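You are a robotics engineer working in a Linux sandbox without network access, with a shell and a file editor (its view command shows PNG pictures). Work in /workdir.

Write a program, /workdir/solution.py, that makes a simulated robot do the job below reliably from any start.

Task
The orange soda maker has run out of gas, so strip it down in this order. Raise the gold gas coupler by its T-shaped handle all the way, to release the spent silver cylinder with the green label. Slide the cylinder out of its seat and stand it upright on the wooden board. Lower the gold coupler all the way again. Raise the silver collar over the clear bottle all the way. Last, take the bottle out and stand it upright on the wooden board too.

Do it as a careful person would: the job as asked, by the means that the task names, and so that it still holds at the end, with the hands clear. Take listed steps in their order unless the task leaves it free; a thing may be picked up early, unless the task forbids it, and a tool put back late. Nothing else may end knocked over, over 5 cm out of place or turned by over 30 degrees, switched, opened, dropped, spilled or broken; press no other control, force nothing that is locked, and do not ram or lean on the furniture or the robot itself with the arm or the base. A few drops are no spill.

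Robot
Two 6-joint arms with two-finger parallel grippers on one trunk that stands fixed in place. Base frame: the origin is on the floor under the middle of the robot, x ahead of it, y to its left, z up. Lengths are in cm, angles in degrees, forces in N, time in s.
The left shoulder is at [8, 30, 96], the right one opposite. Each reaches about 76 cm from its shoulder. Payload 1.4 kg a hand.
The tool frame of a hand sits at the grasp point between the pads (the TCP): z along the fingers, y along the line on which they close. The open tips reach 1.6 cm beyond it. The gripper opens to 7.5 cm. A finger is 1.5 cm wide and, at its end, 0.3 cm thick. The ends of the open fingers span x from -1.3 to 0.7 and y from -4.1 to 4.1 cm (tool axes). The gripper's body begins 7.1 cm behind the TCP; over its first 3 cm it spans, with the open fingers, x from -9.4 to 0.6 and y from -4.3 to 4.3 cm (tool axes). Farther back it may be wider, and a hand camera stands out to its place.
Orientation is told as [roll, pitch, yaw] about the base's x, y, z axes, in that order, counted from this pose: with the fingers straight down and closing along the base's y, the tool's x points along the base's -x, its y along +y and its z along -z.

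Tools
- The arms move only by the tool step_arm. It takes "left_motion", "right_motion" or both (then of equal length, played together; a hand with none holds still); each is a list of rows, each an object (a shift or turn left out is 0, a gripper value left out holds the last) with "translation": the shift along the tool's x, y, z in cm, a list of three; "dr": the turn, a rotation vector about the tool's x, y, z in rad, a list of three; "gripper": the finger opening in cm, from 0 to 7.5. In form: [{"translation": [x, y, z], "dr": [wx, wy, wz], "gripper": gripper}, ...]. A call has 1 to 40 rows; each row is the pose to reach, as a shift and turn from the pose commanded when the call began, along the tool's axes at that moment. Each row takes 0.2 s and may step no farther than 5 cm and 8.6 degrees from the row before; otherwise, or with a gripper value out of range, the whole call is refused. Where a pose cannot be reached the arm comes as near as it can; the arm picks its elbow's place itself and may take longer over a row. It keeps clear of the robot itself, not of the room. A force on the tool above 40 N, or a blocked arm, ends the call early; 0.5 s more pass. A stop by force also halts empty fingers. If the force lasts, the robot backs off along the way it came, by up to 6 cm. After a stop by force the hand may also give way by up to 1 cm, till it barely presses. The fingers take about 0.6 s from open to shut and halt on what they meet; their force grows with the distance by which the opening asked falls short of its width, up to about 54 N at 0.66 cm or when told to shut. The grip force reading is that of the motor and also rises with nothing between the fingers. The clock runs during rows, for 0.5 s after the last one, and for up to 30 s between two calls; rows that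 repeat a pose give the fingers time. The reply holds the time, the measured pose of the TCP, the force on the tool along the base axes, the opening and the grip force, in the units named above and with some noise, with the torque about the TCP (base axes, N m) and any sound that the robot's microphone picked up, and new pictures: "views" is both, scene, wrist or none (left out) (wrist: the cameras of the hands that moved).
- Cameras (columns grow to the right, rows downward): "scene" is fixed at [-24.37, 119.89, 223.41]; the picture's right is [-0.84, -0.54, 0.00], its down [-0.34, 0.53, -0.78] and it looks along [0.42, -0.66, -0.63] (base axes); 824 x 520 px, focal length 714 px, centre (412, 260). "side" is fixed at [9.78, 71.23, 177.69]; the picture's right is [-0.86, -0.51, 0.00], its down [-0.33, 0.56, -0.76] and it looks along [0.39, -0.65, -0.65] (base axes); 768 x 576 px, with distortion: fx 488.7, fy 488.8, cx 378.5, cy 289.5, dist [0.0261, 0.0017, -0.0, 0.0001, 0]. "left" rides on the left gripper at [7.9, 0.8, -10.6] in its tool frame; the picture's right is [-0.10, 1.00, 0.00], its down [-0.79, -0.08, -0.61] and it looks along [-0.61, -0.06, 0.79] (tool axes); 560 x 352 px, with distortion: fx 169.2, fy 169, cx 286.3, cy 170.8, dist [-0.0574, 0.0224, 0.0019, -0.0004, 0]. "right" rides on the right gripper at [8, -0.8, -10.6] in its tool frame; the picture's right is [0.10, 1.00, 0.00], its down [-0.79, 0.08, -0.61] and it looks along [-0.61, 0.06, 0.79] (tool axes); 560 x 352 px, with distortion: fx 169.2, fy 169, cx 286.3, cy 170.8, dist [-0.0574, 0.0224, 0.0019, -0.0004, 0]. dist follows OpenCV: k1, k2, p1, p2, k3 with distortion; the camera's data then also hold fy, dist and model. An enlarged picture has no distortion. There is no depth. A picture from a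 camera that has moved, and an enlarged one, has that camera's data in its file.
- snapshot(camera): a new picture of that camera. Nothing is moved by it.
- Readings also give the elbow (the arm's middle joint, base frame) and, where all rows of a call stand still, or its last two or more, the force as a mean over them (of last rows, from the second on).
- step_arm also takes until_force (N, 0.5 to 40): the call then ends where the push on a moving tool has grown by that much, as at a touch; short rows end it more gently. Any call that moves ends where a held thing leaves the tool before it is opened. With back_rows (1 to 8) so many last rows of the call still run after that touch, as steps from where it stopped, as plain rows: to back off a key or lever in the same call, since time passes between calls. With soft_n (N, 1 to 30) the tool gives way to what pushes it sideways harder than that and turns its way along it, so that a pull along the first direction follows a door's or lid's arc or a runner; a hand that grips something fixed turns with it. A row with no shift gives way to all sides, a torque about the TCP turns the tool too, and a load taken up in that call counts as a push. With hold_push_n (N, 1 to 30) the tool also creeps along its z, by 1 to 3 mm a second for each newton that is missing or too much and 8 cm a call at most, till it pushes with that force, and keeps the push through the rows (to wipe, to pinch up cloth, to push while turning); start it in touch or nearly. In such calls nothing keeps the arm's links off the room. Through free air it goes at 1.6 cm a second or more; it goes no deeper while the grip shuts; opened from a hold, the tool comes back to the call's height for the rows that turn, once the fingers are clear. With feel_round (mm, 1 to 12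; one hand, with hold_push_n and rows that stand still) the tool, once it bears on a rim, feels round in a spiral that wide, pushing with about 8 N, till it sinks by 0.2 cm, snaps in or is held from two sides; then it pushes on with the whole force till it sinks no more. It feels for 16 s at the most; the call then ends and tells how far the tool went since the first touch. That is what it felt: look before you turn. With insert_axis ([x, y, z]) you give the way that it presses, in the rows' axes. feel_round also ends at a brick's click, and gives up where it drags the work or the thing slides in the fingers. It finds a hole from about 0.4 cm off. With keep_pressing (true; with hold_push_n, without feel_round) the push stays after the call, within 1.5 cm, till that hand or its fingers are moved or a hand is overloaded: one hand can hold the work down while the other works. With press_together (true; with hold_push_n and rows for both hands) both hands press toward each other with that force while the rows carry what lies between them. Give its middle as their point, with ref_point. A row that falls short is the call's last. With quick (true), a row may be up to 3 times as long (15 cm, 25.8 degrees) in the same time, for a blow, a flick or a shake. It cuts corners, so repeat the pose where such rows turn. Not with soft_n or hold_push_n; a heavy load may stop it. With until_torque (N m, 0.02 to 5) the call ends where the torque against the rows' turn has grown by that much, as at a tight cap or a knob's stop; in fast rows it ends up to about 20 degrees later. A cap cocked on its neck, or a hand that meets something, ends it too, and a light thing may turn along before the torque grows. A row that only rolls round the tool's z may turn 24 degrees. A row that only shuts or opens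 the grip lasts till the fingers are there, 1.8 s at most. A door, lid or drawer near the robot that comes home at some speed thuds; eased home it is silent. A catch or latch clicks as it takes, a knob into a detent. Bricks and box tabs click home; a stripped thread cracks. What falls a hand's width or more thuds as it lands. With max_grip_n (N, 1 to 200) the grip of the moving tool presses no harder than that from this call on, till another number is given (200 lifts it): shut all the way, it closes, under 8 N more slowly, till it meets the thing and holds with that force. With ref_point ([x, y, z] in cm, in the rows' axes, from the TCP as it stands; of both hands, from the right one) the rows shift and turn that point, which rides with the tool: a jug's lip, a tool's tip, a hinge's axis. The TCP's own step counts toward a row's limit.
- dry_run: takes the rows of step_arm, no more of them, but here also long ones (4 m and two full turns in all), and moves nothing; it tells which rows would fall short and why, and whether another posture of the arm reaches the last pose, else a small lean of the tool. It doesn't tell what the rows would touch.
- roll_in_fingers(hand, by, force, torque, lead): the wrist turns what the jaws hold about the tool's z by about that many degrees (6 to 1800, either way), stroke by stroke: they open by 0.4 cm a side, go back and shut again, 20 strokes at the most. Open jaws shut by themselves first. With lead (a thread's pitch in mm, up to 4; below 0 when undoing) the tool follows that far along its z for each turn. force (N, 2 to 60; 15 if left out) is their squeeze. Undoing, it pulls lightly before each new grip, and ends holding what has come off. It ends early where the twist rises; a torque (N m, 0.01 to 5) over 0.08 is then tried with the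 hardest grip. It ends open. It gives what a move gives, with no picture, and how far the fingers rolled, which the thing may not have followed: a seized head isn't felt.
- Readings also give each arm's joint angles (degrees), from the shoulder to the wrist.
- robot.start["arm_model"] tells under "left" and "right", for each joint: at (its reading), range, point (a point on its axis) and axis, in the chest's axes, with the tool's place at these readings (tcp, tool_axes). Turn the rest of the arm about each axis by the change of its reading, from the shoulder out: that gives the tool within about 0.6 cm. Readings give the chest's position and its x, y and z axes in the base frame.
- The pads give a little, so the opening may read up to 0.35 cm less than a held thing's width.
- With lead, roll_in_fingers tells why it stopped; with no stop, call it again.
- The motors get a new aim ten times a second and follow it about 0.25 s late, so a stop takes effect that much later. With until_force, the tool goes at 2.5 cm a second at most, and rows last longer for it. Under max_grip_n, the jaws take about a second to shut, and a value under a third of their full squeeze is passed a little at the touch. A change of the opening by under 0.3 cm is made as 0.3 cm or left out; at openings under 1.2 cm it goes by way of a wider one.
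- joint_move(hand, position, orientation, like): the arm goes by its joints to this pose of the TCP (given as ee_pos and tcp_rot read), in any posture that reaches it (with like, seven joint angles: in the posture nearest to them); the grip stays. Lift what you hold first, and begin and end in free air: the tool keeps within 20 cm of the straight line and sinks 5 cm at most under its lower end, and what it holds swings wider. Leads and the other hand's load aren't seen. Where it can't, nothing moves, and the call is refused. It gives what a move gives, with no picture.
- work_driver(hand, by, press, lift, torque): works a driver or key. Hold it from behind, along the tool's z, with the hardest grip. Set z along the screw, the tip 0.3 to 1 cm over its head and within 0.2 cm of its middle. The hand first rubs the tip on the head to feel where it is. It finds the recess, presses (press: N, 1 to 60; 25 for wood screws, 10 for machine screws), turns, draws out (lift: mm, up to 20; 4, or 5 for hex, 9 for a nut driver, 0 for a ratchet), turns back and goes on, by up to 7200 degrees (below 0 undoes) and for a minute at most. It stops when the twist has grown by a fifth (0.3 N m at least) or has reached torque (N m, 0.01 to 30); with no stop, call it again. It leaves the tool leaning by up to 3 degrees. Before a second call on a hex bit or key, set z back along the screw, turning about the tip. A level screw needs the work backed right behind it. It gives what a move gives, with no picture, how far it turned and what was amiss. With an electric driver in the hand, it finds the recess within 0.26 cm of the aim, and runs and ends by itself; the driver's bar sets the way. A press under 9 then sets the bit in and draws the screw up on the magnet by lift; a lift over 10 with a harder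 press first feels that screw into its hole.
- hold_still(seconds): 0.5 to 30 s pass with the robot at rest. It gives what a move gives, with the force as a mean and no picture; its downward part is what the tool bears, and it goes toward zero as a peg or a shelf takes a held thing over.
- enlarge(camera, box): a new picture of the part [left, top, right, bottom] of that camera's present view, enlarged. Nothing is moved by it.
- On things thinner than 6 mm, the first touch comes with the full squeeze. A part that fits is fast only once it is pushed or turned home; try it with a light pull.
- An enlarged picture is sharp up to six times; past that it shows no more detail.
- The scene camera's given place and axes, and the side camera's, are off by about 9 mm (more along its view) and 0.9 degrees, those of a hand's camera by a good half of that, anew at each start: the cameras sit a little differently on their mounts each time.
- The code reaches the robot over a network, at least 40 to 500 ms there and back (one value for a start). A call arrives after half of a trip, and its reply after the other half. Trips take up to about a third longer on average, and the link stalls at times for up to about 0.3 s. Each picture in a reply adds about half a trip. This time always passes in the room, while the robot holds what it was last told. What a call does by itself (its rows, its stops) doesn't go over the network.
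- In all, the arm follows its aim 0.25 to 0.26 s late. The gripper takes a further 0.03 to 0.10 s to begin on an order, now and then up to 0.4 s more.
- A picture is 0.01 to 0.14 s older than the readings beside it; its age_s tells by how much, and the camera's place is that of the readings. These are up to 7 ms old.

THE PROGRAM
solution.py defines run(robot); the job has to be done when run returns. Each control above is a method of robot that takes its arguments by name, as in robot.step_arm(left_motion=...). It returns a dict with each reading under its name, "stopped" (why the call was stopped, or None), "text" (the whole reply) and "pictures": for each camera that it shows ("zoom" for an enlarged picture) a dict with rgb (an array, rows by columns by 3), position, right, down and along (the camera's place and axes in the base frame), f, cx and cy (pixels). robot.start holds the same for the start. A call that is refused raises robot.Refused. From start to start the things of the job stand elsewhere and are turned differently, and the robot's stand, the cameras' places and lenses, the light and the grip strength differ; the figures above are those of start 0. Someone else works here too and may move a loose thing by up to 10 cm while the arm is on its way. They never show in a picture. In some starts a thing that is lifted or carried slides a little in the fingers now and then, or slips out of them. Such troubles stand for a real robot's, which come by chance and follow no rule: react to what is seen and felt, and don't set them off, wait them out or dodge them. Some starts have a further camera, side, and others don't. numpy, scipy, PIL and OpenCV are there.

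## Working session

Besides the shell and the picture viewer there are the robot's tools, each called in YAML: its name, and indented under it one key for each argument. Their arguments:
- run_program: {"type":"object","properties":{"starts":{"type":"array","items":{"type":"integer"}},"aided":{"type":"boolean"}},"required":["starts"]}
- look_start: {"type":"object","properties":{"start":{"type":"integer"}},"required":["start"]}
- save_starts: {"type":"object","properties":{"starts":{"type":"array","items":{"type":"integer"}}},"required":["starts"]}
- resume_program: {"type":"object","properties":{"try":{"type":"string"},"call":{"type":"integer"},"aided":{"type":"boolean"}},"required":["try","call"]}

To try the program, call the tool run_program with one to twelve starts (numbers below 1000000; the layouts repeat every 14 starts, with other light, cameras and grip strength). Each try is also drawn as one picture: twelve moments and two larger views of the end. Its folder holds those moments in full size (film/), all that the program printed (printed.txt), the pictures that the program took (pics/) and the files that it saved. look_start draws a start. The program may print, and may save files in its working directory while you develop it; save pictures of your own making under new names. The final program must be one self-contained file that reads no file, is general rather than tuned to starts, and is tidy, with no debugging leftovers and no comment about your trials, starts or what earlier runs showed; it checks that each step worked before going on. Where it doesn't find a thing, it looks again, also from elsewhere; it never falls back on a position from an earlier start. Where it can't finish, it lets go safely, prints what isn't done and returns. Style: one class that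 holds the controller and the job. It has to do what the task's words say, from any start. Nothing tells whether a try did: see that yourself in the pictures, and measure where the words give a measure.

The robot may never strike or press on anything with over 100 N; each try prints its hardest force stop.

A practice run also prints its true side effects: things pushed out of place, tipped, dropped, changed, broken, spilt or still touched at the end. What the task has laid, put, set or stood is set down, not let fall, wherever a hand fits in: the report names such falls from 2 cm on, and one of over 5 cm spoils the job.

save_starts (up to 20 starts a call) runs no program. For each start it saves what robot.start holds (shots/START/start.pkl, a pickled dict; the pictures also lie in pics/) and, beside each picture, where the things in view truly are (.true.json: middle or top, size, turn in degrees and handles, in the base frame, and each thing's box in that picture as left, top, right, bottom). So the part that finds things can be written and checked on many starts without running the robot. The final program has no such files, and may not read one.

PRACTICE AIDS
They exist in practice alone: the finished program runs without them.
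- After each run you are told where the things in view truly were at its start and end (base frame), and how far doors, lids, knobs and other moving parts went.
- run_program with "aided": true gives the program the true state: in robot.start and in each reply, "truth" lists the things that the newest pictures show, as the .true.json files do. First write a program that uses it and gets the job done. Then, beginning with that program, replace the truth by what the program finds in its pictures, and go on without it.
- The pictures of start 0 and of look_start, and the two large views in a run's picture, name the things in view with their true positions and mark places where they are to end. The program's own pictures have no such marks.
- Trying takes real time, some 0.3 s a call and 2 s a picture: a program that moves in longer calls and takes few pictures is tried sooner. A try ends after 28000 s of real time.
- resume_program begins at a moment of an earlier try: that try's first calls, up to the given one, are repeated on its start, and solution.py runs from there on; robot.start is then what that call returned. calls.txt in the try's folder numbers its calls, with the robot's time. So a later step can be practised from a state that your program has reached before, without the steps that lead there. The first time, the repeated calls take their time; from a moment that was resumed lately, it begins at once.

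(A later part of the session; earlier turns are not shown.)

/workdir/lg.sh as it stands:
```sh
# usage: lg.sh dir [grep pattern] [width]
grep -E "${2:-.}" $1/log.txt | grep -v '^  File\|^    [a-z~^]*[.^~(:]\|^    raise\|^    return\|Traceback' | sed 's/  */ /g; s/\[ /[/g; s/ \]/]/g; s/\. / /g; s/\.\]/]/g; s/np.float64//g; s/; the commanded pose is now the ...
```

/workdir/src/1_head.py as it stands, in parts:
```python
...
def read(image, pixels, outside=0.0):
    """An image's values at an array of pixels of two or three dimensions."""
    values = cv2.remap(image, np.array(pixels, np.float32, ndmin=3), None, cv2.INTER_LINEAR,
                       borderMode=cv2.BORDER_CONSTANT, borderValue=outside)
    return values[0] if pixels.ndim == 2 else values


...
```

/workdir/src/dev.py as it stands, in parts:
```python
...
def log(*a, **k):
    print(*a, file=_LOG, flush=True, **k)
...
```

```bash
cd /workdir && python3 rep.py runs/040* ; sh lg.sh runs/040_start36 '.' 260 | awk '/>> stand_cylinder/{c++} c>=2' | grep -v "^ fit\|^ board" | head -90
```

```text
040_start36 2camL 27N w13.0/2.1 rel[-11.7,7.,-0.] SETBACK(stand_cylinder stopped in row 13 (left hand): ) SETBACK(stand_cylinder stopped in row 13 (left hand): ) cyl q0.42 e104.6 cyl q0.34 e98.7 cyl q0.31 e99.8 cyl q0.42 e104.6 cyl q0.45 e104.6 SETBACK(survey the cylinder is not to be seen standing) cyl q0.40 e104.6 cyl q0.40 e103.1 cyl q0.33 e100.9 cyl q0.44 e104.6 cyl q0.45 e104.5 SETBACK(survey the cylinder is not to be seen standing) cyl q0.42 e104.6 cyl q0.39 e103.6 cyl q0.33 e100.2 cyl q0.41 e104.6 cyl q0.46 e104.6 SETBACK(survey the cylinder is not to be seen standing) cyl q0.40 e104.6 cyl q0.39 e102.8 cyl q0.32 e100.2 cyl q0.40 e104.6 cyl q0.46 e104.6 SETBACK(survey the cylinder is not to be seen standing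) cyl q0.42 e104.6 cyl q0.37 e102.8 cyl q0.32 e100.7 cyl q0.42 e104.5 cyl q0.44 e104.6 SETBACK(survey the cylinder is not to be seen standing) cyl q0.41 e104.6 cyl q0.34 e98.7 cyl q0.32 e100.4 cyl q0.42 e104.6 cyl q0.46 e104.6 SETBACK(survey the cylinder is not to be seen standing) cyl q0.40 e104.4 cyl q0.39 e102.7 cyl q0.35 e100.0 cyl q0.43 e104.4 cyl q0.44 e104.5 SETBACK(survey the cylinder is not to be seen standing) cyl q0.41 e104.6 cyl q0.38 e102.5 cyl q0.34 e100.9 cyl q0.40 e104.6 cyl q0.44 e104.6 SETBACK(survey the cylinder is not to be seen standing) cyl q0.40 e104.6 cyl q0.35 e98.5 cyl q0.28 e103.5 cyl q0.46 e104.6 cyl q0.47 e104.6 SETBACK(survey the cylinder is not to be seen standing) cyl q0.41 e104.6 cyl q0.37 e100.6 cyl q0.28 e99.3 cyl q0.48 e104.6 cyl q0.45 e104.6 SETBACK(survey the cylinder is not to be seen standing) cyl q0.40 e104.6 cyl q0.31 e98.5 cyl q0.32 e103.3 cyl q0.43 e104.6 cyl q0.46 e104.6 SETBACK(survey the cylinder is not to be seen standing) cyl q0.41 e104.6 cyl q0.48 e104.8 cyl q0.35 e98.6 cyl q0.42 e104.6 cyl q0.43 e104.6 SETBACK(survey the cylinder is not to be seen standing) | moved [-0.3 -0.9] yaw -8 | low ['211:0.42', '187:0.43', '223:0.44'] | touch []
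040_start38 2camR 24N w12.5/2.1 rel[-11.3,6.7,-0.] rel[-2.3,39.3,2.2] 24N SETBACK(move_slider the right hand's camera does not s) 24N w12.5/2.3 rel[-6.4,24.8,2.2] | moved [-0.6 -0.3] yaw 0 | low ['136:0.37', '143:0.55', '133:0.56'] | touch []
040_start52 2camL 24N w12.6/2.1 rel[-11.3,7.2,-0.] rel[-2.3,38.2,2.2] 24N 18N w12.6/2.6 rel[-6.9,22.,2.2] | moved [0. 0.] yaw -2 | low ['051:0.54', '196:0.54', '133:0.58'] | touch []
040_start64 2camO 21N w12.9/2.1 rel[-11.6,6.7,-0.] rel[-1.7,38.7,2.2] 21N 21N w12.9/2.5 rel[-6.7,24.4,2.2] | moved [0.2 1.4] yaw -2 | low ['052:0.59', '138:0.60', '150:0.61'] | touch []
040_start65 2camO 18N w12.8/2.1 rel[-11.,6.5,-0.] rel[6.1,40.1,2.2] 18N 15N w12.8/1.9 rel[-6.7,24.9,2.2] | moved [-0.1 -0.1] yaw -1 | low ['141:0.56', '166:0.58', '020:0.60'] | touch []
040_start66 2camL 18N w13.0/2.1 rel[-11.2,7.,-0.] rel[-0.4,39.6,2.2] 18N 33N w13.0/2.4 rel[-7.3,25.1,2.2] | moved [-0.2  1.2] yaw 2 | low ['134:0.58', '177:0.58', '184:0.58'] | touch []
040_start67 2camL 21N w12.8/2.1 rel[-11.5,7.1,-0.] rel[3.2,39.6,2.2] 21N 24N w12.8/2.4 rel[-4.6,25.2,2.2] | moved [0.8 0.3] yaw -1 | low ['126:0.52', '020:0.54', '102:0.57'] | touch []
040_start74 2camL 18N w12.6/2.1 rel[-11.5,6.7,-0.] rel[-1.4,39.5,2.2] 18N 18N w12.6/2.5 rel[-11.1,27.3,2.2] | moved [0.4 0.5] yaw 0 | low ['099:0.55', '044:0.56', '102:0.57'] | touch []
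>> stand_cylinder @84
>> pick left cylinder -60.3 @84
>> grasp left cylinder @84
85 195s l n1 [-62.8 70.8 10.4] [92 57 2] lag [0.1 0 -0] F[0 1 1] w7.50 | m[62.7 -14.9]t0 y-8 cp 5.2 col 4.5 cyl[-11.7 7 -0]t0 bot[0 6.3 1.5]t0
86 198s l n13 [-41.2 44.8 21.7] [-7 38 2] lag [0.1 -0.2 0.4] F[-1 -1 -6] w7.50 | m[62.7 -14.9]t0 y-8 cp 5.2 col 4.5 cyl[-11.7 7 -0]t0 bot[0 6.3 1.5]t0
87 202s l n12 [-18.7 19.1 16.4] [-60 21 0] lag [0.1 -0.3 0] F[-5 2 -2] w7.50 | m[62.7 -14.9]t0 y-8 cp 5.2 col 4.5 cyl[-11.7 7 -0]t0 bot[0 6.3 1.5]t0
88 203s l n1 [-18.7 19.1 16.4] [-60 21 0] lag [0.1 -0.3 0] F[-4 2 -2] w7.50 | m[62.7 -14.9]t0 y-8 cp 5.2 col 4.5 cyl[-11.7 7 -0]t0 bot[0 6.3 1.5]t0
 target [-12.1 6.8 0] err [-0.2 -0.6 0 -0.4 -0.5 2.3 2.6 -1.1 -0.8 -0.1]
89 205s l n3 [-15.3 13 16] [-61 -1 1] lag [-0.2 -0.3 -0.7] F[1 1 3] w7.50 | m[62.7 -14.9]t0 y-8 cp 5.2 col 4.5 cyl[-11.7 7 -0]t0 bot[0 6.3 1.5]t0
90 206s l n1 [-15.6 12.8 15] [-60 0 0] lag [-0.2 -0.3 -0.4] F[3 0 0] w7.50 | m[62.7 -14.9]t0 y-8 cp 5.2 col 4.5 cyl[-11.7 7 -0]t0 bot[0 6.3 1.5]t0
91 207s l n1 [-15.6 12.8 15] [-60 0 0] lag [-0.2 -0.3 -0.4] F[2 0 0] w7.50 | m[62.7 -14.9]t0 y-8 cp 5.2 col 4.5 cyl[-11.7 7 -0]t0 bot[0 6.3 1.5]t0
 target [-11.8 7 0] err [-0.2 -0.6 0 -0.7 -1.6 2.3 3.9 -1.2 -0.7 -1.1]
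92 209s l n2 [-14.1 10.7 14.7] [-60 0 -1] lag [0.1 -0.4 -0.2] F[-3 2 -1] w7.50 | m[62.7 -14.9]t0 y-8 cp 5.2 col 4.5 cyl[-11.7 7 -0]t0 bot[0 6.3 1.5]t0
93 211s l n5 [-11.9 6.9 14.5] [-60 0 0] lag [0.3 -0.2 -0.3] F[-5 3 0] w7.50 | m[62.7 -14.9]t0 y-8 cp 5.2 col 4.5 cyl[-11.7 7 -0]t0 bot[0 6.3 1.5]t0
94 212s l n1 [-11.7 6.9 14.6] [-60 0 0] lag [0.2 -0.1 -0.5] F[-4 2 0] w7.50 | m[62.7 -14.9]t0 y-8 cp 5.2 col 4.5 cyl[-11.7 7 -0]t0 bot[0 6.3 1.5]t0
95 214s l n1 [-11.6 6.9 14.3] [-60 0 0] lag [0.1 -0.1 -0.2] F[-4 3 0] w5.73 | m[62.7 -14.9]t0 y-8 cp 5.2 col 4.5 cyl[-11.8 7 -0]t0 bot[0 6.3 1.5]t0
96 215s l n1 [-11.6 6.9 14.3] [-60 0 0] lag [0.1 -0.1 -0.2] F[-4 2 1] w5.73 | m[62.7 -14.9]t0 y-8 cp 5.2 col 4.5 cyl[-11.8 7 -0]t0 bot[0 6.3 1.5]t0
 done pick [-11.8 7.3 0.2] | m[62.7 -14.9]t0 y-8 cp 5.2 col 4.5 cyl[-11.8 7 -0]t0 bot[0 6.3 1.5]t0
>> carry left [-1.9 39.6 2.2] -39.0 @96
97 219s l n38 [-13 11.5 27.8] [-56 -9 8] lag [15.2 25.9 -12] F[-4 1 -2] w0.00 !! stopped in row 13 (left hand): the held thing left the tool | m[62.7 -14.9]t0 y-8 cp 5.2 col 4.5 cyl[-13.9 8.3 -0]t1 bot[0 6.3 1.5]t0
!! setback in hop stopped in row 13 (left hand): the held thing left the tool
!! setback in carry stopped in row 13 (left hand): the held thing left the tool
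!! setback in stand_cylinder stopped in row 13 (left hand): the held thing left the tool
>> put_down left @97
 done put_down [-10.2 11.1 13.9] | m[62.7 -14.9]t0 y-8 cp 5.2 col 4.5 cyl[-13.9 8.3 -0]t1 bot[0 6.3 1.5]t0
98 220s l n1 [-13 11.5 27.8] [-56 -9 8] lag [0 0 -0] F[0 1 -1] w0.00 | m[62.7 -14.9]t0 y-8 cp 5.2 col 4.5 cyl[-13.7 8.7 0.1]t1 bot[0 6.3 1.5]t0
99 222s l n1 [-13 11.5 28] [-56 -9 9] lag [0 0.1 -0.2] F[-1 1 -1] w7.50 | m[62.7 -14.9]t0 y-8 cp 5.2 col 4.5 cyl[-13.8 8.6 -0]t1 bot[0 6.3 1.5]t0
100 225s l n8 [-18.9 20.3 27.4] [-56 -9 9] lag [-0.4 0.4 -0.1] F[5 -2 1] w7.50 | m[62.7 -14.9]t0 y-8 cp 5.2 col 4.5 cyl[-13.6 8.4 -0]t0 bot[0 6.3 1.5]t0
101 231s l n26 [-61.8 70.6 10.2] [89 58 -2] lag [-0.3 0.5 0.2] F[0 -4 -2] w7.50 | m[62.7 -14.9]t0 y-8 cp 5.2 col 4.5 cyl[-13.6 8.4 -0]t0 bot[0 6.3 1.5]t0
>> survey @102
 thing104_38 cylinder at [-13.8 8.4 0] q0.83 true [-13.6 8.4 -0] 1.0s
>> stand_cylinder @104
>> pick left cylinder -59.9 @104
>> grasp left cylinder @104
105 239s l n13 [-41.1 44.7 22] [-7 38 2] lag [0 -0.1 0.1] F[-1 0 -4] w7.50 | m[62.7 -14.9]t0 y-8 cp 5.2 col 4.5 cyl[-13.6 8.4 -0]t0 bot[0 6.3 1.5]t0
106 242s l n11 [-21.1 20.6 15.9] [-60 20 -1] lag [0.3 -0.2 0.2] F[-7 2 -3] w7.50 | m[62.7 -14.9]t0 y-8 cp 5.2 col 4.5 cyl[-13.6 8.4 -0]t0 bot[0 6.3 1.5]t0
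107 243s l n1 [-21.1 20.6 15.9] [-60 20 -1] lag [0.3 -0.2 0.2] F[-4 1 -2] w7.50 | m[62.7 -14.9]t0 y-8 cp 5.2 col 4.5 cyl[-13.6 8.4 -0]t0 bot[0 6.3 1.5]t0
 target [-14 8.2 0] err [-0.4 -0.9 0 -0.9 -3.1 1.1 4.9 -1.5 -0.6 -2.3]
108 245s l n3 [-17.2 14.2 16] [-60 -1 2] lag [-0 -0.1 -0.5] F[0 2 2] w7.50 | m[62.7 -14.9]t0 y-8 cp 5.2 col 4.5 cyl[-13.6 8.4 -0]t0 bot[0 6.3 1.5]t0
109 246s l n1 [-17.3 14.2 15.3] [-60 0 0] lag [-0.2 -0.1 -0.6] F[1 -1 1] w7.50 | m[62.7 -14.9]t0 y-8 cp 5.2 col 4.5 cyl[-13.6 8.4 -0]t0 bot[0 6.3 1.5]t0
110 247s l n1 [-17.3 14.2 15.3] [-60 0 0] lag [-0.2 -0.1 -0.6] F[0 -1 2] w7.50 | m[62.7 -14.9]t0 y-8 cp 5.2 col 4.5 cyl[-13.6 8.4 -0]t0 bot[0 6.3 1.5]t0
 target [-14.3 8.3 0] err [-0.4 -0.9 0 -0.7 -2.6 1.1 4.5 -1.4 -0.6 -1.9]
111 249s l n2 [-16.7 12 14.2] [-60 1 -1] lag [0.1 -0.3 0.1] F[-6 4 -1] w7.50 | m[62.7 -14.9]t0 y-8 cp 5.2 col 4.5 cyl[-13.6 8.4 -0]t0 bot[0 6.3 1.5]t0
112 250s l n1 [-16.4 11.8 15.1] [-60 -1 0] lag [0.1 -0.2 -0] F[-5 2 -2] w7.50 | m[62.7 -14.9]t0 y-8 cp 5.2 col 4.5 cyl[-13.6 8.4 -0]t0 bot[0 6.3 1.5]t0
113 252s l n5 [-14.3 8.3 14.7] [-60 -1 0] lag [0.2 -0.3 -0.3] F[-5 4 -1] w7.50 | m[62.7 -14.9]t0 y-8 cp 5.2 col 4.5 cyl[-13.6 8.4 -0]t0 bot[0 6.3 1.5]t0
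114 254s l n1 [-14.1 8.4 14.7] [-60 0 0] lag [-0 -0.3 -0.3] F[-2 2 1] w5.73 | m[62.7 -14.9]t0 y-8 cp 5.2 col 4.5 cyl[-13.7 8.4 -0]t0 bot[0 6.3 1.5]t0
115 255s l n1 [-14.1 8.4 14.7] [-60 0 0] lag [-0 -0.3 -0.3] F[-3 2 -1] w5.73 | m[62.7 -14.9]t0 y-8 cp 5.2 col 4.5 cyl[-13.7 8.4 -0]t0 bot[0 6.3 1.5]t0
 done pick [-14.3 8.6 -0] | m[62.7 -14.9]t0 y-8 cp 5.2 col 4.5 cyl[-13.7 8.4 -0]t0 bot[0 6.3 1.5]t0
>> carry left [-1.9 39.6 2.2] -39.0 @115
116 259s l n39 [-15.6 12.9 27.7] [-56 -9 8] lag [17.3 24.3 -11.4] F[-2 2 -3] w0.00 !! stopped in row 13 (left hand): the held thing left the tool | m[62.7 -14.9]t0 y-8 cp 5.2 col 4.5 cyl[-25.3 8.3 -3.5]t43 bot[0 6.3 1.5]t0
!! setback in hop stopped in row 13 (left hand): the held thing left the tool
!! setback in carry stopped in row 13 (left hand): the held thing left the tool
!! setback in stand_cylinder stopped in row 13 (left hand): the held thing left the tool
>> put_down left @116
 done put_down [-12.7 12.4 13.3] | m[62.7 -14.9]t0 y-8 cp 5.2 col 4.5 cyl[-25.3 8.3 -3.5]t43 bot[0 6.3 1.5]t0
117 260s l n1 [-15.6 12.9 27.7] [-56 -9 8] lag [0 0 -0] F[-2 1 -1] w0.00 !! ['heard: thud'] | m[62.7 -14.9]t0 y-8 cp 5.2 col 4.5 cyl[-39.1 7.9 -95.7]t61 bot[0 6.3 1.5]t0
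118 262s l n1 [-15.6 12.9 27.8] [-56 -9 8] lag [0 0 -0.1] F[-2 0 -1] w7.50 | m[62.7 -14.9]t0 y-8 cp 5.2 col 4.5 cyl[-39.1 7.9 -95.7]t61 bot[0 6.3 1.5]t0
119 264s l n8 [-21.5 21.7 27.4] [-56 -9 8] lag [-0.4 0.3 -0.1] F[3 -2 1] w7.50 | m[62.7 -14.9]t0 y-8 cp 5.2 col 4.5 cyl[-39.1 7.9 -95.7]t61 bot[0 6.3 1.5]t0
120 270s l n25 [-61.7 71.1 9.7] [87 56 -3] lag [-0.4 0.5 0.2] F[0 -4 -4] w7.50 | m[62.7 -14.9]t0 y-8 cp 5.2 col 4.5 cyl[-39.1 7.9 -95.7]t61 bot[0 6.3 1.5]t0
>> survey @121
 thing123_47 cylinder at [-0.7 6.1 1.6] q0.42 true [-39.1 7.9 -95.7] 0.9s
124 278s l n13 [-41.3 44.5 21.7] [-7 38 2] lag [0.2 0 0.4] F[-2 -3 -5] w7.50 | m[62.7 -14.9]t0 y-8 cp 5.2 col 4.5 cyl[-39.1 7.9 -95.7]t61 bot[0 6.3 1.5]t0
125 280s l n1 [-41.2 44.5 21.8] [-7 38 2] lag [0.1 0.1 0.3] F[0 -1 -3] w7.50 | m[62.7 -14.9]t0 y-8 cp 5.2 col 4.5 cyl[-39.1 7.9 -95.7]t61 bot[0 6.3 1.5]t0
 thing125_49 cylinder at [-15.1 11.5 0] q0.34 true [-39.1 7.9 -95.7] 0.3s
126 284s l n13 [-21.2 15.5 20] [-28 25 0] lag [0.3 -0.5 0.3] F[-5 5 -4] w7.50 | m[62.7 -14.9]t0 y-8 cp 5.2 col 4.5 cyl[-39.1 7.9 -95.7]t61 bot[0 6.3 1.5]t0
127 285s l n1 [-21.2 15.5 20.1] [-28 25 0] lag [0.3 -0.5 0.2] F[-4 3 -2] w7.50 | m[62.7 -14.9]t0 y-8 cp 5.2 col 4.5 cyl[-39.1 7.9 -95.7]t61 bot[0 6.3 1.5]t0
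 thing127_51 cylinder at [-10.9 6.1 0] q0.31 true [-39.1 7.9 -95.7] 0.3s
128 292s l n28 [-64.2 70.9 10.3] [92 56 1] lag [-0.1 0.5 0.2] F[-1 -6 -3] w7.50 | m[62.7 -14.9]t0 y-8 cp 5.2 col 4.5 cyl[-39.1 7.9 -95.7]t61 bot[0 6.3 1.5]t0
129 296s r n13 [-30.2 -24.7 22.3] [26 38 -3] lag [0.2 -0.4 0.2] F[-1 -3 2] w7.50 | m[62.7 -14.9]t0 y-8 cp 5.2 col 4.5 cyl[-39.1 7.9 -95.7]t61 bot[0 6.3 1.5]t0
130 297s r n1 [-30.1 -24.7 22.3] [26 38 -3] lag [0.2 -0.4 0.2] F[0 -2 0] w7.50 | m[62.7 -14.9]t0 y-8 cp 5.2 col 4.5 cyl[-39.1 7.9 -95.7]t61 bot[0 6.3 1.5]t0
 thing130_53 cylinder at [-0.7 6.4 1.6] q0.42 true [-39.1 7.9 -95.7] 0.3s
131 299s r n4 [-21.1 -18.8 20.7] [28 24 -1] lag [0.3 -0.5 -0.5] F[0 -2 3] w7.50 | m[62.7 -14.9]t0 y-8 cp 5.2 col 4.5 cyl[-39.1 8 -95.7]t61 bot[0 6.3 1.5]t0
132 300s r n1 [-21.1 -18.8 20.7] [28 24 -1] lag [0.2 -0.5 -0.5] F[0 -2 2] w7.50 | m[62.7 -14.9]t0 y-8 cp 5.2 col 4.5 cyl[-39.1 8 -95.7]t61 bot[0 6.3 1.5]t0
 thing132_55 cylinder at [-0.7 7 1.6] q0.45 true [-39.1 8 -95.7] 0.4s
133 306s r n19 [-42.9 -55.6 10.6] [-71 59 -2] lag [-0.4 -0.6 0.1] F[1 -1 1] w7.50 | m[62.7 -14.9]t0 y-8 cp 5.2 col 4.5 cyl[-39.1 8 -95.7]t61 bot[0 6.3 1.5]t0
!! setback in survey the cylinder is not to be seen standing
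>> survey @133
 thing135_61 cylinder at [-0.7 6.1 1.6] q0.40 true [-39.1 8 -95.7] 0.9s
136 313s l n13 [-42.8 45.1 21.8] [-5 37 2] lag [0 -0.2 0.2] F[-3 1 -2] w7.50 | m[62.7 -14.9]t0 y-8 cp 5.2 col 4.5 cyl[-39 8.1 -95.7]t61 bot[0 6.3 1.5]t0
137 314s l n1 [-42.8 45.1 21.8] [-5 37 2] lag [0 -0.2 0.2] F[-1 1 -2] w7.50 | m[62.7 -14.9]t0 y-8 cp 5.2 col 4.5 cyl[-39 8.1 -95.7]t61 bot[0 6.3 1.5]t0
 thing137_63 cylinder at [-5.2 11.2 1.6] q0.40 true [-39 8.1 -95.7] 0.4s
138 318s l n13 [-21.3 15.3 20.1] [-28 25 0] lag [0.3 -0.5 0.2] F[-4 5 -4] w7.50 | m[62.7 -14.9]t0 y-8 cp 5.2 col 4.5 cyl[-39 8.1 -95.7]t61 bot[0 6.3 1.5]t0
139 319s l n1 [-21.3 15.3 20.1] [-28 25 0] lag [0.3 -0.5 0.2] F[-2 3 -2] w7.50 | m[62.7 -14.9]t0 y-8 cp 5.2 col 4.5 cyl[-39 8.1 -95.7]t61 bot[0 6.3 1.5]t0
 thing139_65 cylinder at [-7 10.3 0] q0.33 true [-39 8.1 -95.7] 0.3s
140 327s l n28 [-65.9 70.8 11.5] [94 57 3] lag [-0.1 0.4 0.3] F[-1 -5 -3] w7.50 | m[62.7 -14.9]t0 y-8 cp 5.2 col 4.5 cyl[-39 8.1 -95.7]t61 bot[0 6.3 1.5]t0
141 330s r n13 [-30.4 -24.8 22.4] [26 38 -3] lag [0.4 -0.4 0.2] F[-3 0 -5] w7.50 | m[62.7 -14.9]t0 y-8 cp 5.2 col 4.5 cyl[-39 8.1 -95.7]t61 bot[0 6.3 1.5]t0
142 331s r n1 [-30.4 -24.8 22.5] [26 38 -3] lag [0.4 -0.3 0.2] F[-1 1 -2] w7.50 | m[62.7 -14.9]t0 y-8 cp 5.2 col 4.5 cyl[-39 8.1 -95.7]t61 bot[0 6.3 1.5]t0
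 thing142_67 cylinder at [-0.7 6.4 1.6] q0.44 true [-39 8.1 -95.7] 0.3s
143 334s r n4 [-20.8 -18.9 20.3] [28 24 0] lag [0.1 -0.4 -0.2] F[0 -2 3] w7.50 | m[62.7 -14.9]t0 y-8 cp 5.2 col 4.5 cyl[-39 8.1 -95.7]t61 bot[0 6.3 1.5]t0
144 335s r n1 [-20.8 -18.9 20.3] [28 24 0] lag [0.2 -0.4 -0.2] F[0 -2 2] w7.50 | m[62.7 -14.9]t0 y-8 cp 5.2 col 4.5 cyl[-39 8.1 -95.7]t61 bot[0 6.3 1.5]t0
```

View /workdir/runs/040_start36/film.png

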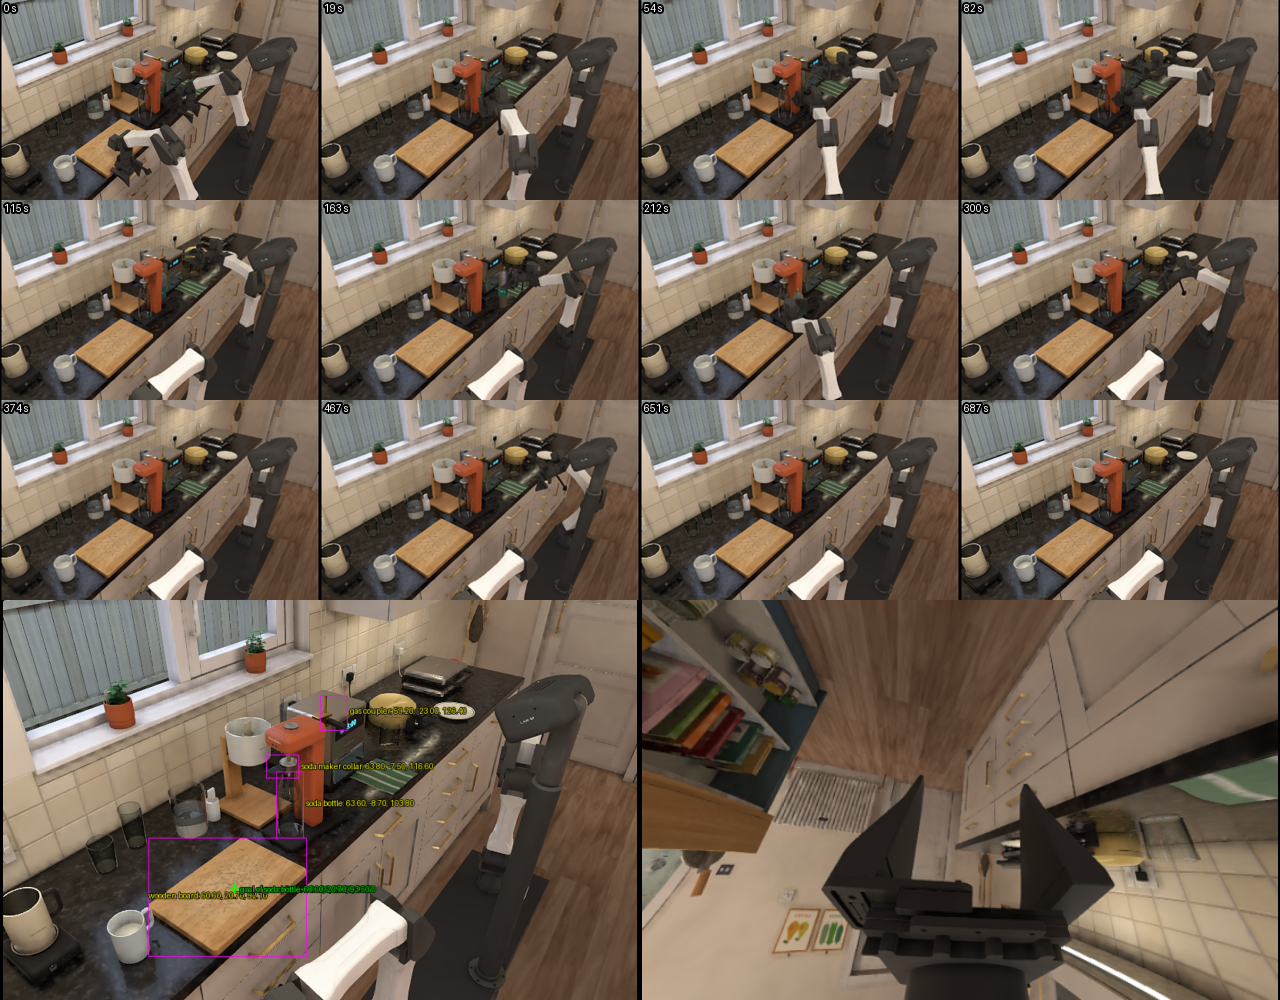

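```bash
cd /workdir && for d in runs/029_start36 runs/034_start36 runs/040_start64 runs/035_start64; do echo == $d; sh lg.sh $d '.' 230 | grep -A4 -B3 ">> carry left" | head -9; done; echo; grep -l "left the tool" runs/0[2-4]*/log.txt; grep -h -B0 "!! stopped in row.*left the tool" runs/0[2-4]*/log.txt | sed 's/  */ /g' | cut -c1-250
```

```text
== runs/029_start36
178 397s l n1 [-11.6 6.9 14.2] [-60 0 0] lag [0.1 -0.1 0.1] F[-3 2 0] w5.73 | m[62.6 -14.6]t0 y-7 cp 5.19 col 4.5 cyl[-11.8 6.7 -0]t0 bot[0 6.3 1.5]t0
 fit178_50 share 0.91 moved [-0.1 0.2 0.1] [-1.2 -0.7 0] 0.1s
 done pick [-11.7 7.1 0.1] | m[62.6 -14.6]t0 y-7 cp 5.19 col 4.5 cyl[-11.8 6.7 -0]t0 bot[0 6.3 1.5]t0
>> carry left [-0.8 40.2 2.2] -38.7 @178
179 406s l n38 [-1.4 39.8 17.3] [-39 1 -1] lag [0.8 0.2 -1.8] F[-4 1 4] w5.73 | m[62.6 -14.6]t0 y-7 cp 5.19 col 4.5 cyl[-0.8 39.1 2.3]t2 bot[0 6.3 1.5]t0
 done hop [-1.8 39.8 3.2] | m[62.6 -14.6]t0 y-7 cp 5.19 col 4.5 cyl[-0.8 39.1 2.3]t2 bot[0 6.3 1.5]t0
 board180_51 [-6.6 34.6] 98 q0.44 true [-6.3 34.8] 97 0.1s
>> release left @180
--
== runs/034_start36
96 224s l n1 [-11.2 6.4 14.5] [-56 0 0] lag [0.1 -0.3 -0.4] F[-6 4 -1] w5.73 | m[62.6 -15.7]t0 y-12 cp 5.2 col 4.5 cyl[-11.2 6.1 -0]t0 bot[0.1 6.3 1.5]t0
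 fit096_30 share 0.89 moved [-0 0 0.1] [-0.9 -0.7 -0] 0.1s
 done pick [-11.2 6.5 0.1] | m[62.6 -15.7]t0 y-12 cp 5.2 col 4.5 cyl[-11.2 6.1 -0]t0 bot[0.1 6.3 1.5]t0
>> carry left [-4.6 38.7 2.2] -36.2 @96
97 233s l n39 [-5.2 38.4 16.6] [-37 1 -2] lag [0.7 0.2 -0.7] F[-9 0 0] w5.73 | m[62.6 -15.7]t0 y-12 cp 5.2 col 4.5 cyl[-4.7 37.9 2.3]t3 bot[0.1 6.3 1.5]t0
 done hop [-5.8 38.1 2.2] | m[62.6 -15.7]t0 y-12 cp 5.2 col 4.5 cyl[-4.7 37.9 2.3]t3 bot[0.1 6.3 1.5]t0
 board099_31 [-9.8 35] 102 q0.42 true [-9.5 35.2] 102 0.1s
 board099_32 [-10.1 35.5] 103 q0.55 true [-9.5 35.2] 102 0.2s
--
== runs/040_start64
95 169s l n1 [-11.4 6.7 14.5] [-63 0 0] lag [0.1 -0.2 -0.4] F[-4 3 0] w5.76 | m[63 -14.1]t0 y-6 cp 5.2 col 4.5 cyl[-11.5 6.7 -0]t0 bot[-0.1 6.2 1.5]t0
 fit095_32 share 0.88 moved [-0.1 0.1 -0] [-1.2 -0.4 -0] 0.1s
 done pick [-11.5 6.9 -0] | m[63 -14.1]t0 y-6 cp 5.2 col 4.5 cyl[-11.5 6.7 -0]t0 bot[-0.1 6.2 1.5]t0
>> carry left [-0.5 39.8 2.2] -41.1 @95
96 178s l n38 [-1.1 39.4 16.6] [-42 1 -2] lag [0.8 0.2 -0.6] F[-5 0 2] w5.76 | m[63 -14.1]t0 y-6 cp 5.2 col 4.5 cyl[-1 39.1 2.3]t3 bot[-0.1 6.2 1.5]t0
 done hop [-1.8 39.3 2.1] | m[63 -14.1]t0 y-6 cp 5.2 col 4.5 cyl[-1 39.1 2.3]t3 bot[-0.1 6.2 1.5]t0
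 board098_33 [-6 34.3] 96 q0.69 true [-6 34.4] 96 0.2s
 board098_34 [-6 34.3] 96 q0.68 true [-6 34.4] 96 0.1s
--
== runs/035_start64
86 159s l n1 [-11.3 6.6 14.5] [-61 0 0] lag [0 -0.3 -0.4] F[-2 2 0] w5.76 | m[63.4 -14.4]t0 y-7 cp 5.2 col 4.5 cyl[-11.4 6.5 -0]t0 bot[0 6.3 1.5]t0
 fit086_32 share 0.92 moved [-0.1 0.2 0] [-1.4 -0.8 -0] 0.1s
 done pick [-11.4 6.8 0] | m[63.4 -14.4]t0 y-7 cp 5.2 col 4.5 cyl[-11.4 6.5 -0]t0 bot[0 6.3 1.5]t0
>> carry left [-1.8 40 2.2] -39.8 @86
87 168s l n38 [-2.3 39.6 16.6] [-41 1 -2] lag [0.7 0.2 -0.7] F[-2 0 3] w5.76 | m[63.4 -14.4]t0 y-7 cp 5.2 col 4.5 cyl[-2 39.1 2.3]t3 bot[0 6.3 1.5]t0
 done hop [-3 39.5 2.2] | m[63.4 -14.4]t0 y-7 cp 5.2 col 4.5 cyl[-2 39.1 2.3]t3 bot[0 6.3 1.5]t0
 board089_33 [-7.2 34.4] 97 q0.70 true [-7.1 34.5] 97 0.1s
 board089_34 [-7.2 34.4] 97 q0.68 true [-7.1 34.5] 97 0.1s
--

runs/023_start2/log.txt
runs/024_start3/log.txt
runs/026_start12/log.txt
runs/028_start17/log.txt
runs/028_start24/log.txt
runs/028_start29/log.txt
runs/029_start36/log.txt
runs/034_start53/log.txt
runs/034_start54/log.txt
runs/035_start59/log.txt
runs/040_start36/log.txt
185 353s l n8 [-4.1 9. 25.2] [-10 -13 0] lag [-3.6 2.4 1. ] F[-4 3 -2] w1.75 !! stopped in row 5 (left hand): the held thing left the tool; the commanded pose is now the measured one | m[63.4 -9.4]t0 y2 cp -0.0 col 0.04 cyl[ 5.2 39.8 2.2]t0 bot[-1.8 
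--
80 145s r n28 [ -1. -12. 32.] [ 58 -13 -7] lag [-7.3 -5.1 -8.7] F[1 1 0] w0.00 !! stopped in row 15 (right hand): the held thing left the tool; the commanded pose is now the measured one | m[ 62.5 -10. ]t0 y-3 cp 5.2 col 4.5 cyl[-0.6 -8.4 1.7]t2 bot[
--
163 283s l n39 [-15.8 6.6 27.2] [-56 -8 7] lag [ 20.3 31.2 -11.6] F[0 1 1] w1.70 !! stopped in row 10 (left hand): the held thing left the tool; the commanded pose is now the measured one | m[ 63.8 -10.5]t0 y-8 cp 5.19 col 4.5 cyl[-14.9 6.9 -0. ]t1 b
--
109 211s l n39 [-12.8 8. 27.9] [-63 -10 8] lag [ 16.4 32. -11.9] F[-3 1 -2] w0.00 !! stopped in row 11 (left hand): the held thing left the tool; the commanded pose is now the measured one | m[62.9 -9.6]t0 y-2 cp 5.2 col 4.5 cyl[-12. 7.5 0.1]t2 bot[-
--
94 170s l n39 [-13.6 7.8 28.1] [-61 -10 8] lag [ 18.2 32.1 -12.2] F[-2 1 -2] w0.00 !! stopped in row 11 (left hand): the held thing left the tool; the commanded pose is now the measured one | m[62.8 -9.4]t0 y-2 cp 5.2 col 4.5 cyl[-12.7 7.7 -0. ]t0 bo
--
187 362s l n3 [-4.2 8.6 25.6] [-10 -12 0] lag [-0.2 0.3 -0.2] F[-1 1 -2] w0.92 !! stopped in row 1 (left hand): the held thing left the tool; the commanded pose is now the measured one | m[68.4 -4.1]t0 y-2 cp -0.0 col 0.02 cyl[-1.5 37.7 2.2]t0 bot[-4
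--
216 448s l n11 [-3.5 8.6 24.6] [-10 -13 -1] lag [-0.9 0.4 2. ] F[-1 1 -1] w0.00 !! stopped in row 9 (left hand): the held thing left the tool; the commanded pose is now the measured one | m[58. -9.]t0 y0 cp -0.0 col 0.01 cyl[ 9.3 39.2 2.2]t0 bot[-1.4
--
135 303s r n28 [ -1.4 -11.2 28.3] [ 57 -11 -5] lag [-8.2 -5. -4.5] F[0 0 1] w0.00 !! stopped in row 12 (right hand): the held thing left the tool; the commanded pose is now the measured one | m[ 62.6 -14.6]t0 y-7 cp 5.2 col 4.5 cyl[ 0. -8.5 1.6]t0 bo
--
228 489s l n34 [ 5.4 28.9 28.7] [-37 -10 9] lag [ -1.7 11.3 -13.2] F[-1 0 0] w0.00 !! stopped in row 15 (left hand): the held thing left the tool; the commanded pose is now the measured one | m[62.8 -4.8]t0 y-2 cp 5.2 col 4.5 cyl[ 6.6 23.5 2.2]t0 bot
--
186 377s l n11 [-4.4 9. 25. ] [-10 -13 0] lag [-0.3 -0. 1.3] F[ 0 0 -2] w2.09 !! stopped in row 11 (left hand): the held thing left the tool; the commanded pose is now the measured one | m[63.2 -8. ]t0 y1 cp -0.0 col 0.01 cyl[ 3.4 37.8 2.2]t0 bot[-3.
--
187 415s l n11 [-4.5 8.8 25.2] [-10 -13 -1] lag [-0.3 0.2 1.2] F[-1 1 -2] w0.61 !! stopped in row 11 (left hand): the held thing left the tool; the commanded pose is now the measured one | m[63. -8.4]t0 y-1 cp -0.0 col 0.01 cyl[ 3.3 38.4 2.2]t0 bot[-
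--
97 219s l n38 [-13. 11.5 27.8] [-56 -9 8] lag [ 15.2 25.9 -12. ] F[-4 1 -2] w0.00 !! stopped in row 13 (left hand): the held thing left the tool; the commanded pose is now the measured one | m[ 62.7 -14.9]t0 y-8 cp 5.2 col 4.5 cyl[-13.9 8.3 -0. ]t1 b
--
116 259s l n39 [-15.6 12.9 27.7] [-56 -9 8] lag [ 17.3 24.3 -11.4] F[-2 2 -3] w0.00 !! stopped in row 13 (left hand): the held thing left the tool; the commanded pose is now the measured one | m[ 62.7 -14.9]t0 y-8 cp 5.2 col 4.5 cyl[-25.3 8.3 -3.5]t4
```

```bash
cd /workdir && sh lg.sh runs/040_start66 '.' 230 | awk '/>> drive left collar/{c=1} c' | grep -v "^ fit\|^ board\|^[0-9]* [0-9]*s r n1[0-9]\|^[0-9]* [0-9]*s r n2" | head -40
```

```text
>> drive left collar 4.5 right @151
152 276s l n12 [0.1 13.4 25.6] [-51 0 90] lag [0 1 2.7] F[10 -2 1] w1.17 | m[68.2 -4.4]t0 y-1 cp -0.0 col 4.46 cyl[-0.1 39.4 2.2]t0 bot[-0 6.2 1.5]t0
153 279s l n11 [0.1 13.4 25.6] [-51 0 90] lag [-0 1 2.9] F[6 -2 0] w1.17 | m[68.2 -4.4]t0 y-1 cp -0.0 col 4.45 cyl[-0.1 39.4 2.2]t0 bot[-0 6.2 1.5]t0
154 282s l n11 [0.1 13.5 25.6] [-51 1 90] lag [-0.1 1 2.9] F[-3 -1 -2] w1.17 | m[68.2 -4.4]t0 y-1 cp -0.0 col 4.45 cyl[-0.1 39.4 2.2]t0 bot[-0 6.2 1.5]t0
155 286s l n11 [0.2 13.6 25.6] [-51 1 90] lag [-0.1 0.9 2.8] F[6 -3 0] w1.17 | m[68.2 -4.4]t0 y-1 cp -0.0 col 4.44 cyl[-0.1 39.4 2.2]t0 bot[0.1 6.2 1.5]t0
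156 288s l n11 [0.2 13.6 25.6] [-51 0 90] lag [-0.1 0.8 2.8] F[8 -3 0] w1.17 | m[68.3 -4.3]t0 y-1 cp -0.0 col 4.44 cyl[-0.2 39.3 2.2]t0 bot[-0 6.2 1.5]t0
157 293s l n19 [0.2 13.7 25.7] [-51 0 90] lag [-0.1 0.7 2.8] F[2 -1 -3] w1.17 | m[68.3 -4.2]t0 y-1 cp -0.0 col 4.43 cyl[-0.2 39.2 2.2]t0 bot[-0 6.2 1.5]t0
158 297s l n19 [0.2 13.8 25.7] [-51 0 90] lag [-0.1 0.7 2.8] F[6 -1 0] w1.17 | m[68.3 -4.2]t0 y-1 cp -0.0 col 4.3 cyl[-0.2 39.2 2.2]t0 bot[0.1 6.2 1.5]t0
159 300s l n19 [-0.9 14.9 26.3] [-49 5 89] lag [0.9 -0.5 2.3] F[-20 2 -11] w1.29 !! stopped in row 10 (left hand): the arm was blocked | m[68 -3.1]t0 y1 cp -0.0 col 3.91 cyl[1.5 38.1 2.2]t0 bot[-0.1 6.2 1.7]t0
160 302s l n20 [-1.5 15.4 27.4] [-49 5 90] lag [1.4 -0.9 1.7] F[-16 2 -7] w1.27 !! stopped in row 11 (left hand): the arm was blocked | m[67.8 -2.5]t1 y3 cp -0.0 col 2.84 cyl[3 37.4 2.1]t0 bot[-0.1 6.2 1.7]t1
161 305s l n20 [-1.6 15.6 28] [-49 5 89] lag [1.5 -1.1 2.3] F[-16 1 -9] w1.27 !! stopped in row 10 (left hand): the arm was blocked | m[67.7 -2.3]t1 y3 cp -0.0 col 2.21 cyl[3 37.3 2.1]t0 bot[-0.2 6.4 1.7]t1
162 307s l n20 [-1.7 15.8 29] [-48 4 89] lag [1.5 -1.4 1.9] F[-17 2 -8] w1.24 !! stopped in row 10 (left hand): the arm was blocked | m[67.8 -2.2]t1 y3 cp -0.0 col 1.07 cyl[2.8 37.7 2.1]t0 bot[-0.4 6.7 1.6]t1
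163 310s l n28 [-1.6 15.5 29.2] [-49 5 89] lag [1.3 -1 2.6] F[-12 1 -9] w1.27 !! stopped in row 12 (left hand): the arm was blocked | m[67.8 -2.4]t1 y3 cp -0.0 col 1.01 cyl[2.9 37.8 2.1]t0 bot[-0.3 6.7 1.7]t1
164 313s l n27 [-1.5 15.5 29.6] [-49 5 89] lag [1.3 -1.1 2.4] F[-10 0 -6] w1.27 !! stopped in row 11 (left hand): the arm was blocked | m[67.9 -2.4]t1 y3 cp -0.0 col 0.62 cyl[2.8 37.8 2]t0 bot[-0.4 6.8 1.5]t1
165 316s l n28 [-1.9 15.7 29.8] [-49 5 89] lag [1.6 -1.2 2.6] F[-14 1 -9] w1.27 !! stopped in row 12 (left hand): the arm was blocked | m[67.7 -2.2]t1 y4 cp -0.0 col 0.39 cyl[3.6 37.5 2]t0 bot[-0.5 7 1.6]t1
166 319s l n28 [-1.7 15.5 29.8] [-49 4 89] lag [1.4 -1 2.9] F[-20 3 -12] w1.27 !! stopped in row 12 (left hand): the arm was blocked | m[67.7 -2.5]t1 y3 cp -0.0 col 0.36 cyl[3 37.9 2.1]t0 bot[-0.4 6.9 1.7]t1
167 320s l n1 [-1.2 15 29.7] [-50 4 89] lag [-0.5 0.5 0.2] F[0 0 0] w1.22 | m[67.9 -2.8]t1 y2 cp -0.0 col 0.36 cyl[2.1 38.2 2.1]t0 bot[-0.6 6.8 1.7]t1
167 320s r n1 [-3.3 -0.5 12.5] [3 -4 1] lag [-0.1 0.3 -0.1] F[-1 0 1] w5.29 | m[67.9 -2.8]t1 y2 cp -0.0 col 0.36 cyl[2.1 38.2 2.1]t0 bot[-0.6 6.8 1.7]t1
168 320s l n1 [-1.2 15 29.7] [-50 4 89] lag [-0.5 0.5 0.6] F[-14 3 -9] w1.22 | m[67.9 -2.8]t1 y2 cp -0.0 col 0.36 cyl[2.1 38.2 2.1]t0 bot[-0.6 6.8 1.7]t1
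 done drive True {'coupler': 0.0, 'collar': (4.46)} {'coupler': 18.0, 'collar': 33.0} | m[67.9 -2.8]t1 y2 cp -0.0 col 0.36 cyl[2.1 38.2 2.1]t0 bot[-0.6 6.8 1.7]t1
169 322s l n1 [-1.2 15 29.6] [-50 4 89] lag [-0.4 0.5 0.6] F[-3 0 -2] w3.04 !! ["left hand out of reach, approached as far as the arm can: row 1 (row 1: the arm can't take that pose from this posture; short by 0.0 cm and 3.0 degre
170 324s l n8 [-9.8 21.4 31.4] [-50 5 89] lag [-1.1 0.1 -0.4] F[5 -1 4] w3.04 | m[67.8 -2.8]t0 y2 cp -0.0 col 0.35 cyl[2.2 38.2 2.2]t0 bot[-0.5 6.8 1.5]t0
171 325s r n1 [-3.2 -1.1 12.1] [2 -4 1] lag [-0.2 0.9 0.3] F[-3 -2 0] w7.20 | m[67.8 -2.8]t0 y2 cp -0.0 col 0.35 cyl[2.2 38.2 2.2]t0 bot[-0.5 6.8 1.5]t0
172 327s r n8 [-13.8 -1.2 12] [1 -2 0] lag [-0.7 0.6 1.4] F[5 3 0] w7.20 | m[67.8 -2.8]t0 y2 cp -0.0 col 0.35 cyl[2.2 38.2 2.2]t0 bot[-0.5 6.8 1.5]t0
175 338s l n14 [-21.1 15.1 20] [-28 25 1] lag [-1 -0.1 -0.4] F[2 0 0] w3.04 | m[67.8 -2.8]t0 y2 cp -0.0 col 0.35 cyl[2.2 38.2 2.2]t0 bot[-0.5 6.8 1.5]t0
176 339s l n1 [-21.2 15.1 20] [-28 24 0] lag [-1 -0.1 -0.4] F[1 0 -2] w7.50 | m[67.8 -2.8]t0 y2 cp -0.0 col 0.35 cyl[2.2 38.2 2.2]t0 bot[-0.5 6.8 1.5]t0
177 339s l n1 [-21.2 15.1 20] [-28 24 0] lag [-1 -0.1 -0.4] F[1 1 -1] w7.50 | m[67.8 -2.8]t0 y2 cp -0.0 col 0.35 cyl[2.2 38.2 2.2]t0 bot[-0.5 6.8 1.5]t0
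>> find_slider collar @177
 seen 3.88 | m[67.8 -2.8]t0 y2 cp -0.0 col 0.35 cyl[2.2 38.2 2.2]t0 bot[-0.5 6.8 1.5]t0
178 345s l n25 [-54.5 67.9 8.9] [75 56 0] lag [-1.6 -0 -0.4] F[0 -5 -4] w7.50 | m[67.8 -2.8]t0 y2 cp -0.0 col 0.35 cyl[2.2 38.2 2.2]t0 bot[-0.5 6.8 1.5]t0
>> survey @179
 thing181_64 cylinder at [2.5 38.1 2.2] q0.79 true [2.2 38.2 2.2] 0.7s
>> stand_bottle @181
182 351s l n13 [-36 38.9 20.2] [-21 35 6] lag [0.1 -0 0.3] F[-2 -1 -2] w7.50 | m[67.8 -2.8]t0 y2 cp -0.0 col 0.35 cyl[2.2 38.2 2.2]t0 bot[-0.5 6.8 1.5]t0
183 354s l n10 [-21.2 15.2 20] [-28 25 0] lag [0.3 -0.2 0.3] F[-4 1 -4] w7.50 | m[67.8 -2.8]t0 y2 cp -0.0 col 0.35 cyl[2.2 38.2 2.2]t0 bot[-0.5 6.8 1.5]t0
184 354s l n1 [-21.1 15.2 19.9] [-28 25 0] lag [0.3 -0.2 0.3] F[-3 2 -3] w7.50 | m[67.8 -2.8]t0 y2 cp -0.0 col 0.35 cyl[2.2 38.2 2.2]t0 bot[-0.5 6.8 1.5]t0
>> pick left bottle -10 @184
>> grasp left bottle @184
185 355s l n1 [-22.6 16.1 22.6] [-25 30 2] lag [0.3 -0.2 0.3] F[-2 1 -1] w6.00 | m[67.8 -2.8]t0 y2 cp -0.0 col 0.35 cyl[2.2 38.2 2.2]t0 bot[-0.5 6.8 1.5]t0
186 357s l n7 [-12.6 8.4 24.8] [-10 -12 0] lag [0.1 -0.1 -0.1] F[-1 2 0] w6.00 | m[67.8 -2.8]t0 y2 cp -0.0 col 0.35 cyl[2.2 38.2 2.2]t0 bot[-0.5 6.8 1.5]t0
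```

```bash
cd /workdir && python3 - <<'EOF'
import re,glob,collections,numpy as np
eff=collections.defaultdict(list); err=collections.defaultdict(list)
for f in sorted(glob.glob('runs/0[234]*/log.txt')):
    n=int(f.split('/')[1][:3])
    if n<27 or n in (36,37,38,39): continue
    L=open(f).read().replace('np.float64','').split('\n'); name=None; st=int(f.split('start')[1].split('/')[0])
    for l in L:
        if l.startswith('>> drive'): w=l.split(); name=w[3]; h=float(w[4])
        if 'done drive' in l:
            e=re.findall(r"\{'coupler': ([\d.]+), 'collar': ([\d.]+)\}",l)
            if e and h>0: eff[name].append((float(e[-1][name=='collar']),st))
        m=re.match(r'\s+seen (\S+) .* cp (\S+) col (\S+)',l)
        if m and name: err[name,h].append(float(m[1])-(float(m[2]) if name=='coupler' else 4.5-float(m[3])))
for k,v in eff.items(): print(k, sorted(collections.Counter(e for e,s in dict((s,e) for e,s in v).items() for e in [s]).items()) , [x for x in v if x[0]>=27])
for k,v in err.items(): print(k,len(v),np.round(np.percentile(v,[0,5,25,50,75,95,100]),2))
EOF
grep -h "was blocked" runs/0[34]*/log.txt | grep -v "as far as" | awk '{print $3}' | sort | uniq -c; grep -c "was blocked" runs/03[45]*/log.txt runs/040*/log.txt | grep -v ":0"
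```

```text
coupler [(18.0, 7), (21.0, 22), (24.0, 10), (27.0, 12), (30.0, 4)] [(27.0, 16), (27.0, 24), (27.0, 29), (27.0, 35), (27.0, 36), (30.0, 40), (27.0, 41), (27.0, 43), (27.0, 36), (30.0, 44), (30.0, 49), (27.0, 51), (30.0, 56), (27.0, 57), (27.0, 58), (27.0, 59), (27.0, 61), (27.0, 36)]
collar [(12.0, 1), (15.0, 6), (18.0, 10), (21.0, 16), (24.0, 7), (27.0, 9), (30.0, 4), (33.0, 1), (36.0, 1)] [(27.0, 14), (27.0, 25), (27.0, 17), (27.0, 20), (27.0, 23), (30.0, 31), (30.0, 32), (27.0, 35), (27.0, 36), (36.0, 36), (36.0, 36), (27.0, 46), (27.0, 48), (27.0, 54), (30.0, 53), (30.0, 57), (33.0, 66)]
('coupler', 5.2) 62 [-0.13 -0.06  0.04  0.13  0.22  0.39  0.46]
('coupler', 0.0) 60 [-0.29 -0.02  0.36  0.46  0.56  0.68  0.75]
('collar', 4.5) 64 [-0.62 -0.35 -0.28 -0.23 -0.12  0.05  0.13]
      2 in
     37 l
     38 r
runs/034_start36/log.txt:18
runs/034_start48/log.txt:2
runs/034_start52/log.txt:9
runs/034_start54/log.txt:8
runs/035_start52/log.txt:2
runs/035_start53/log.txt:10
runs/035_start56/log.txt:4
runs/035_start57/log.txt:10
runs/035_start64/log.txt:4
runs/040_start52/log.txt:2
runs/040_start64/log.txt:2
runs/040_start66/log.txt:16
```

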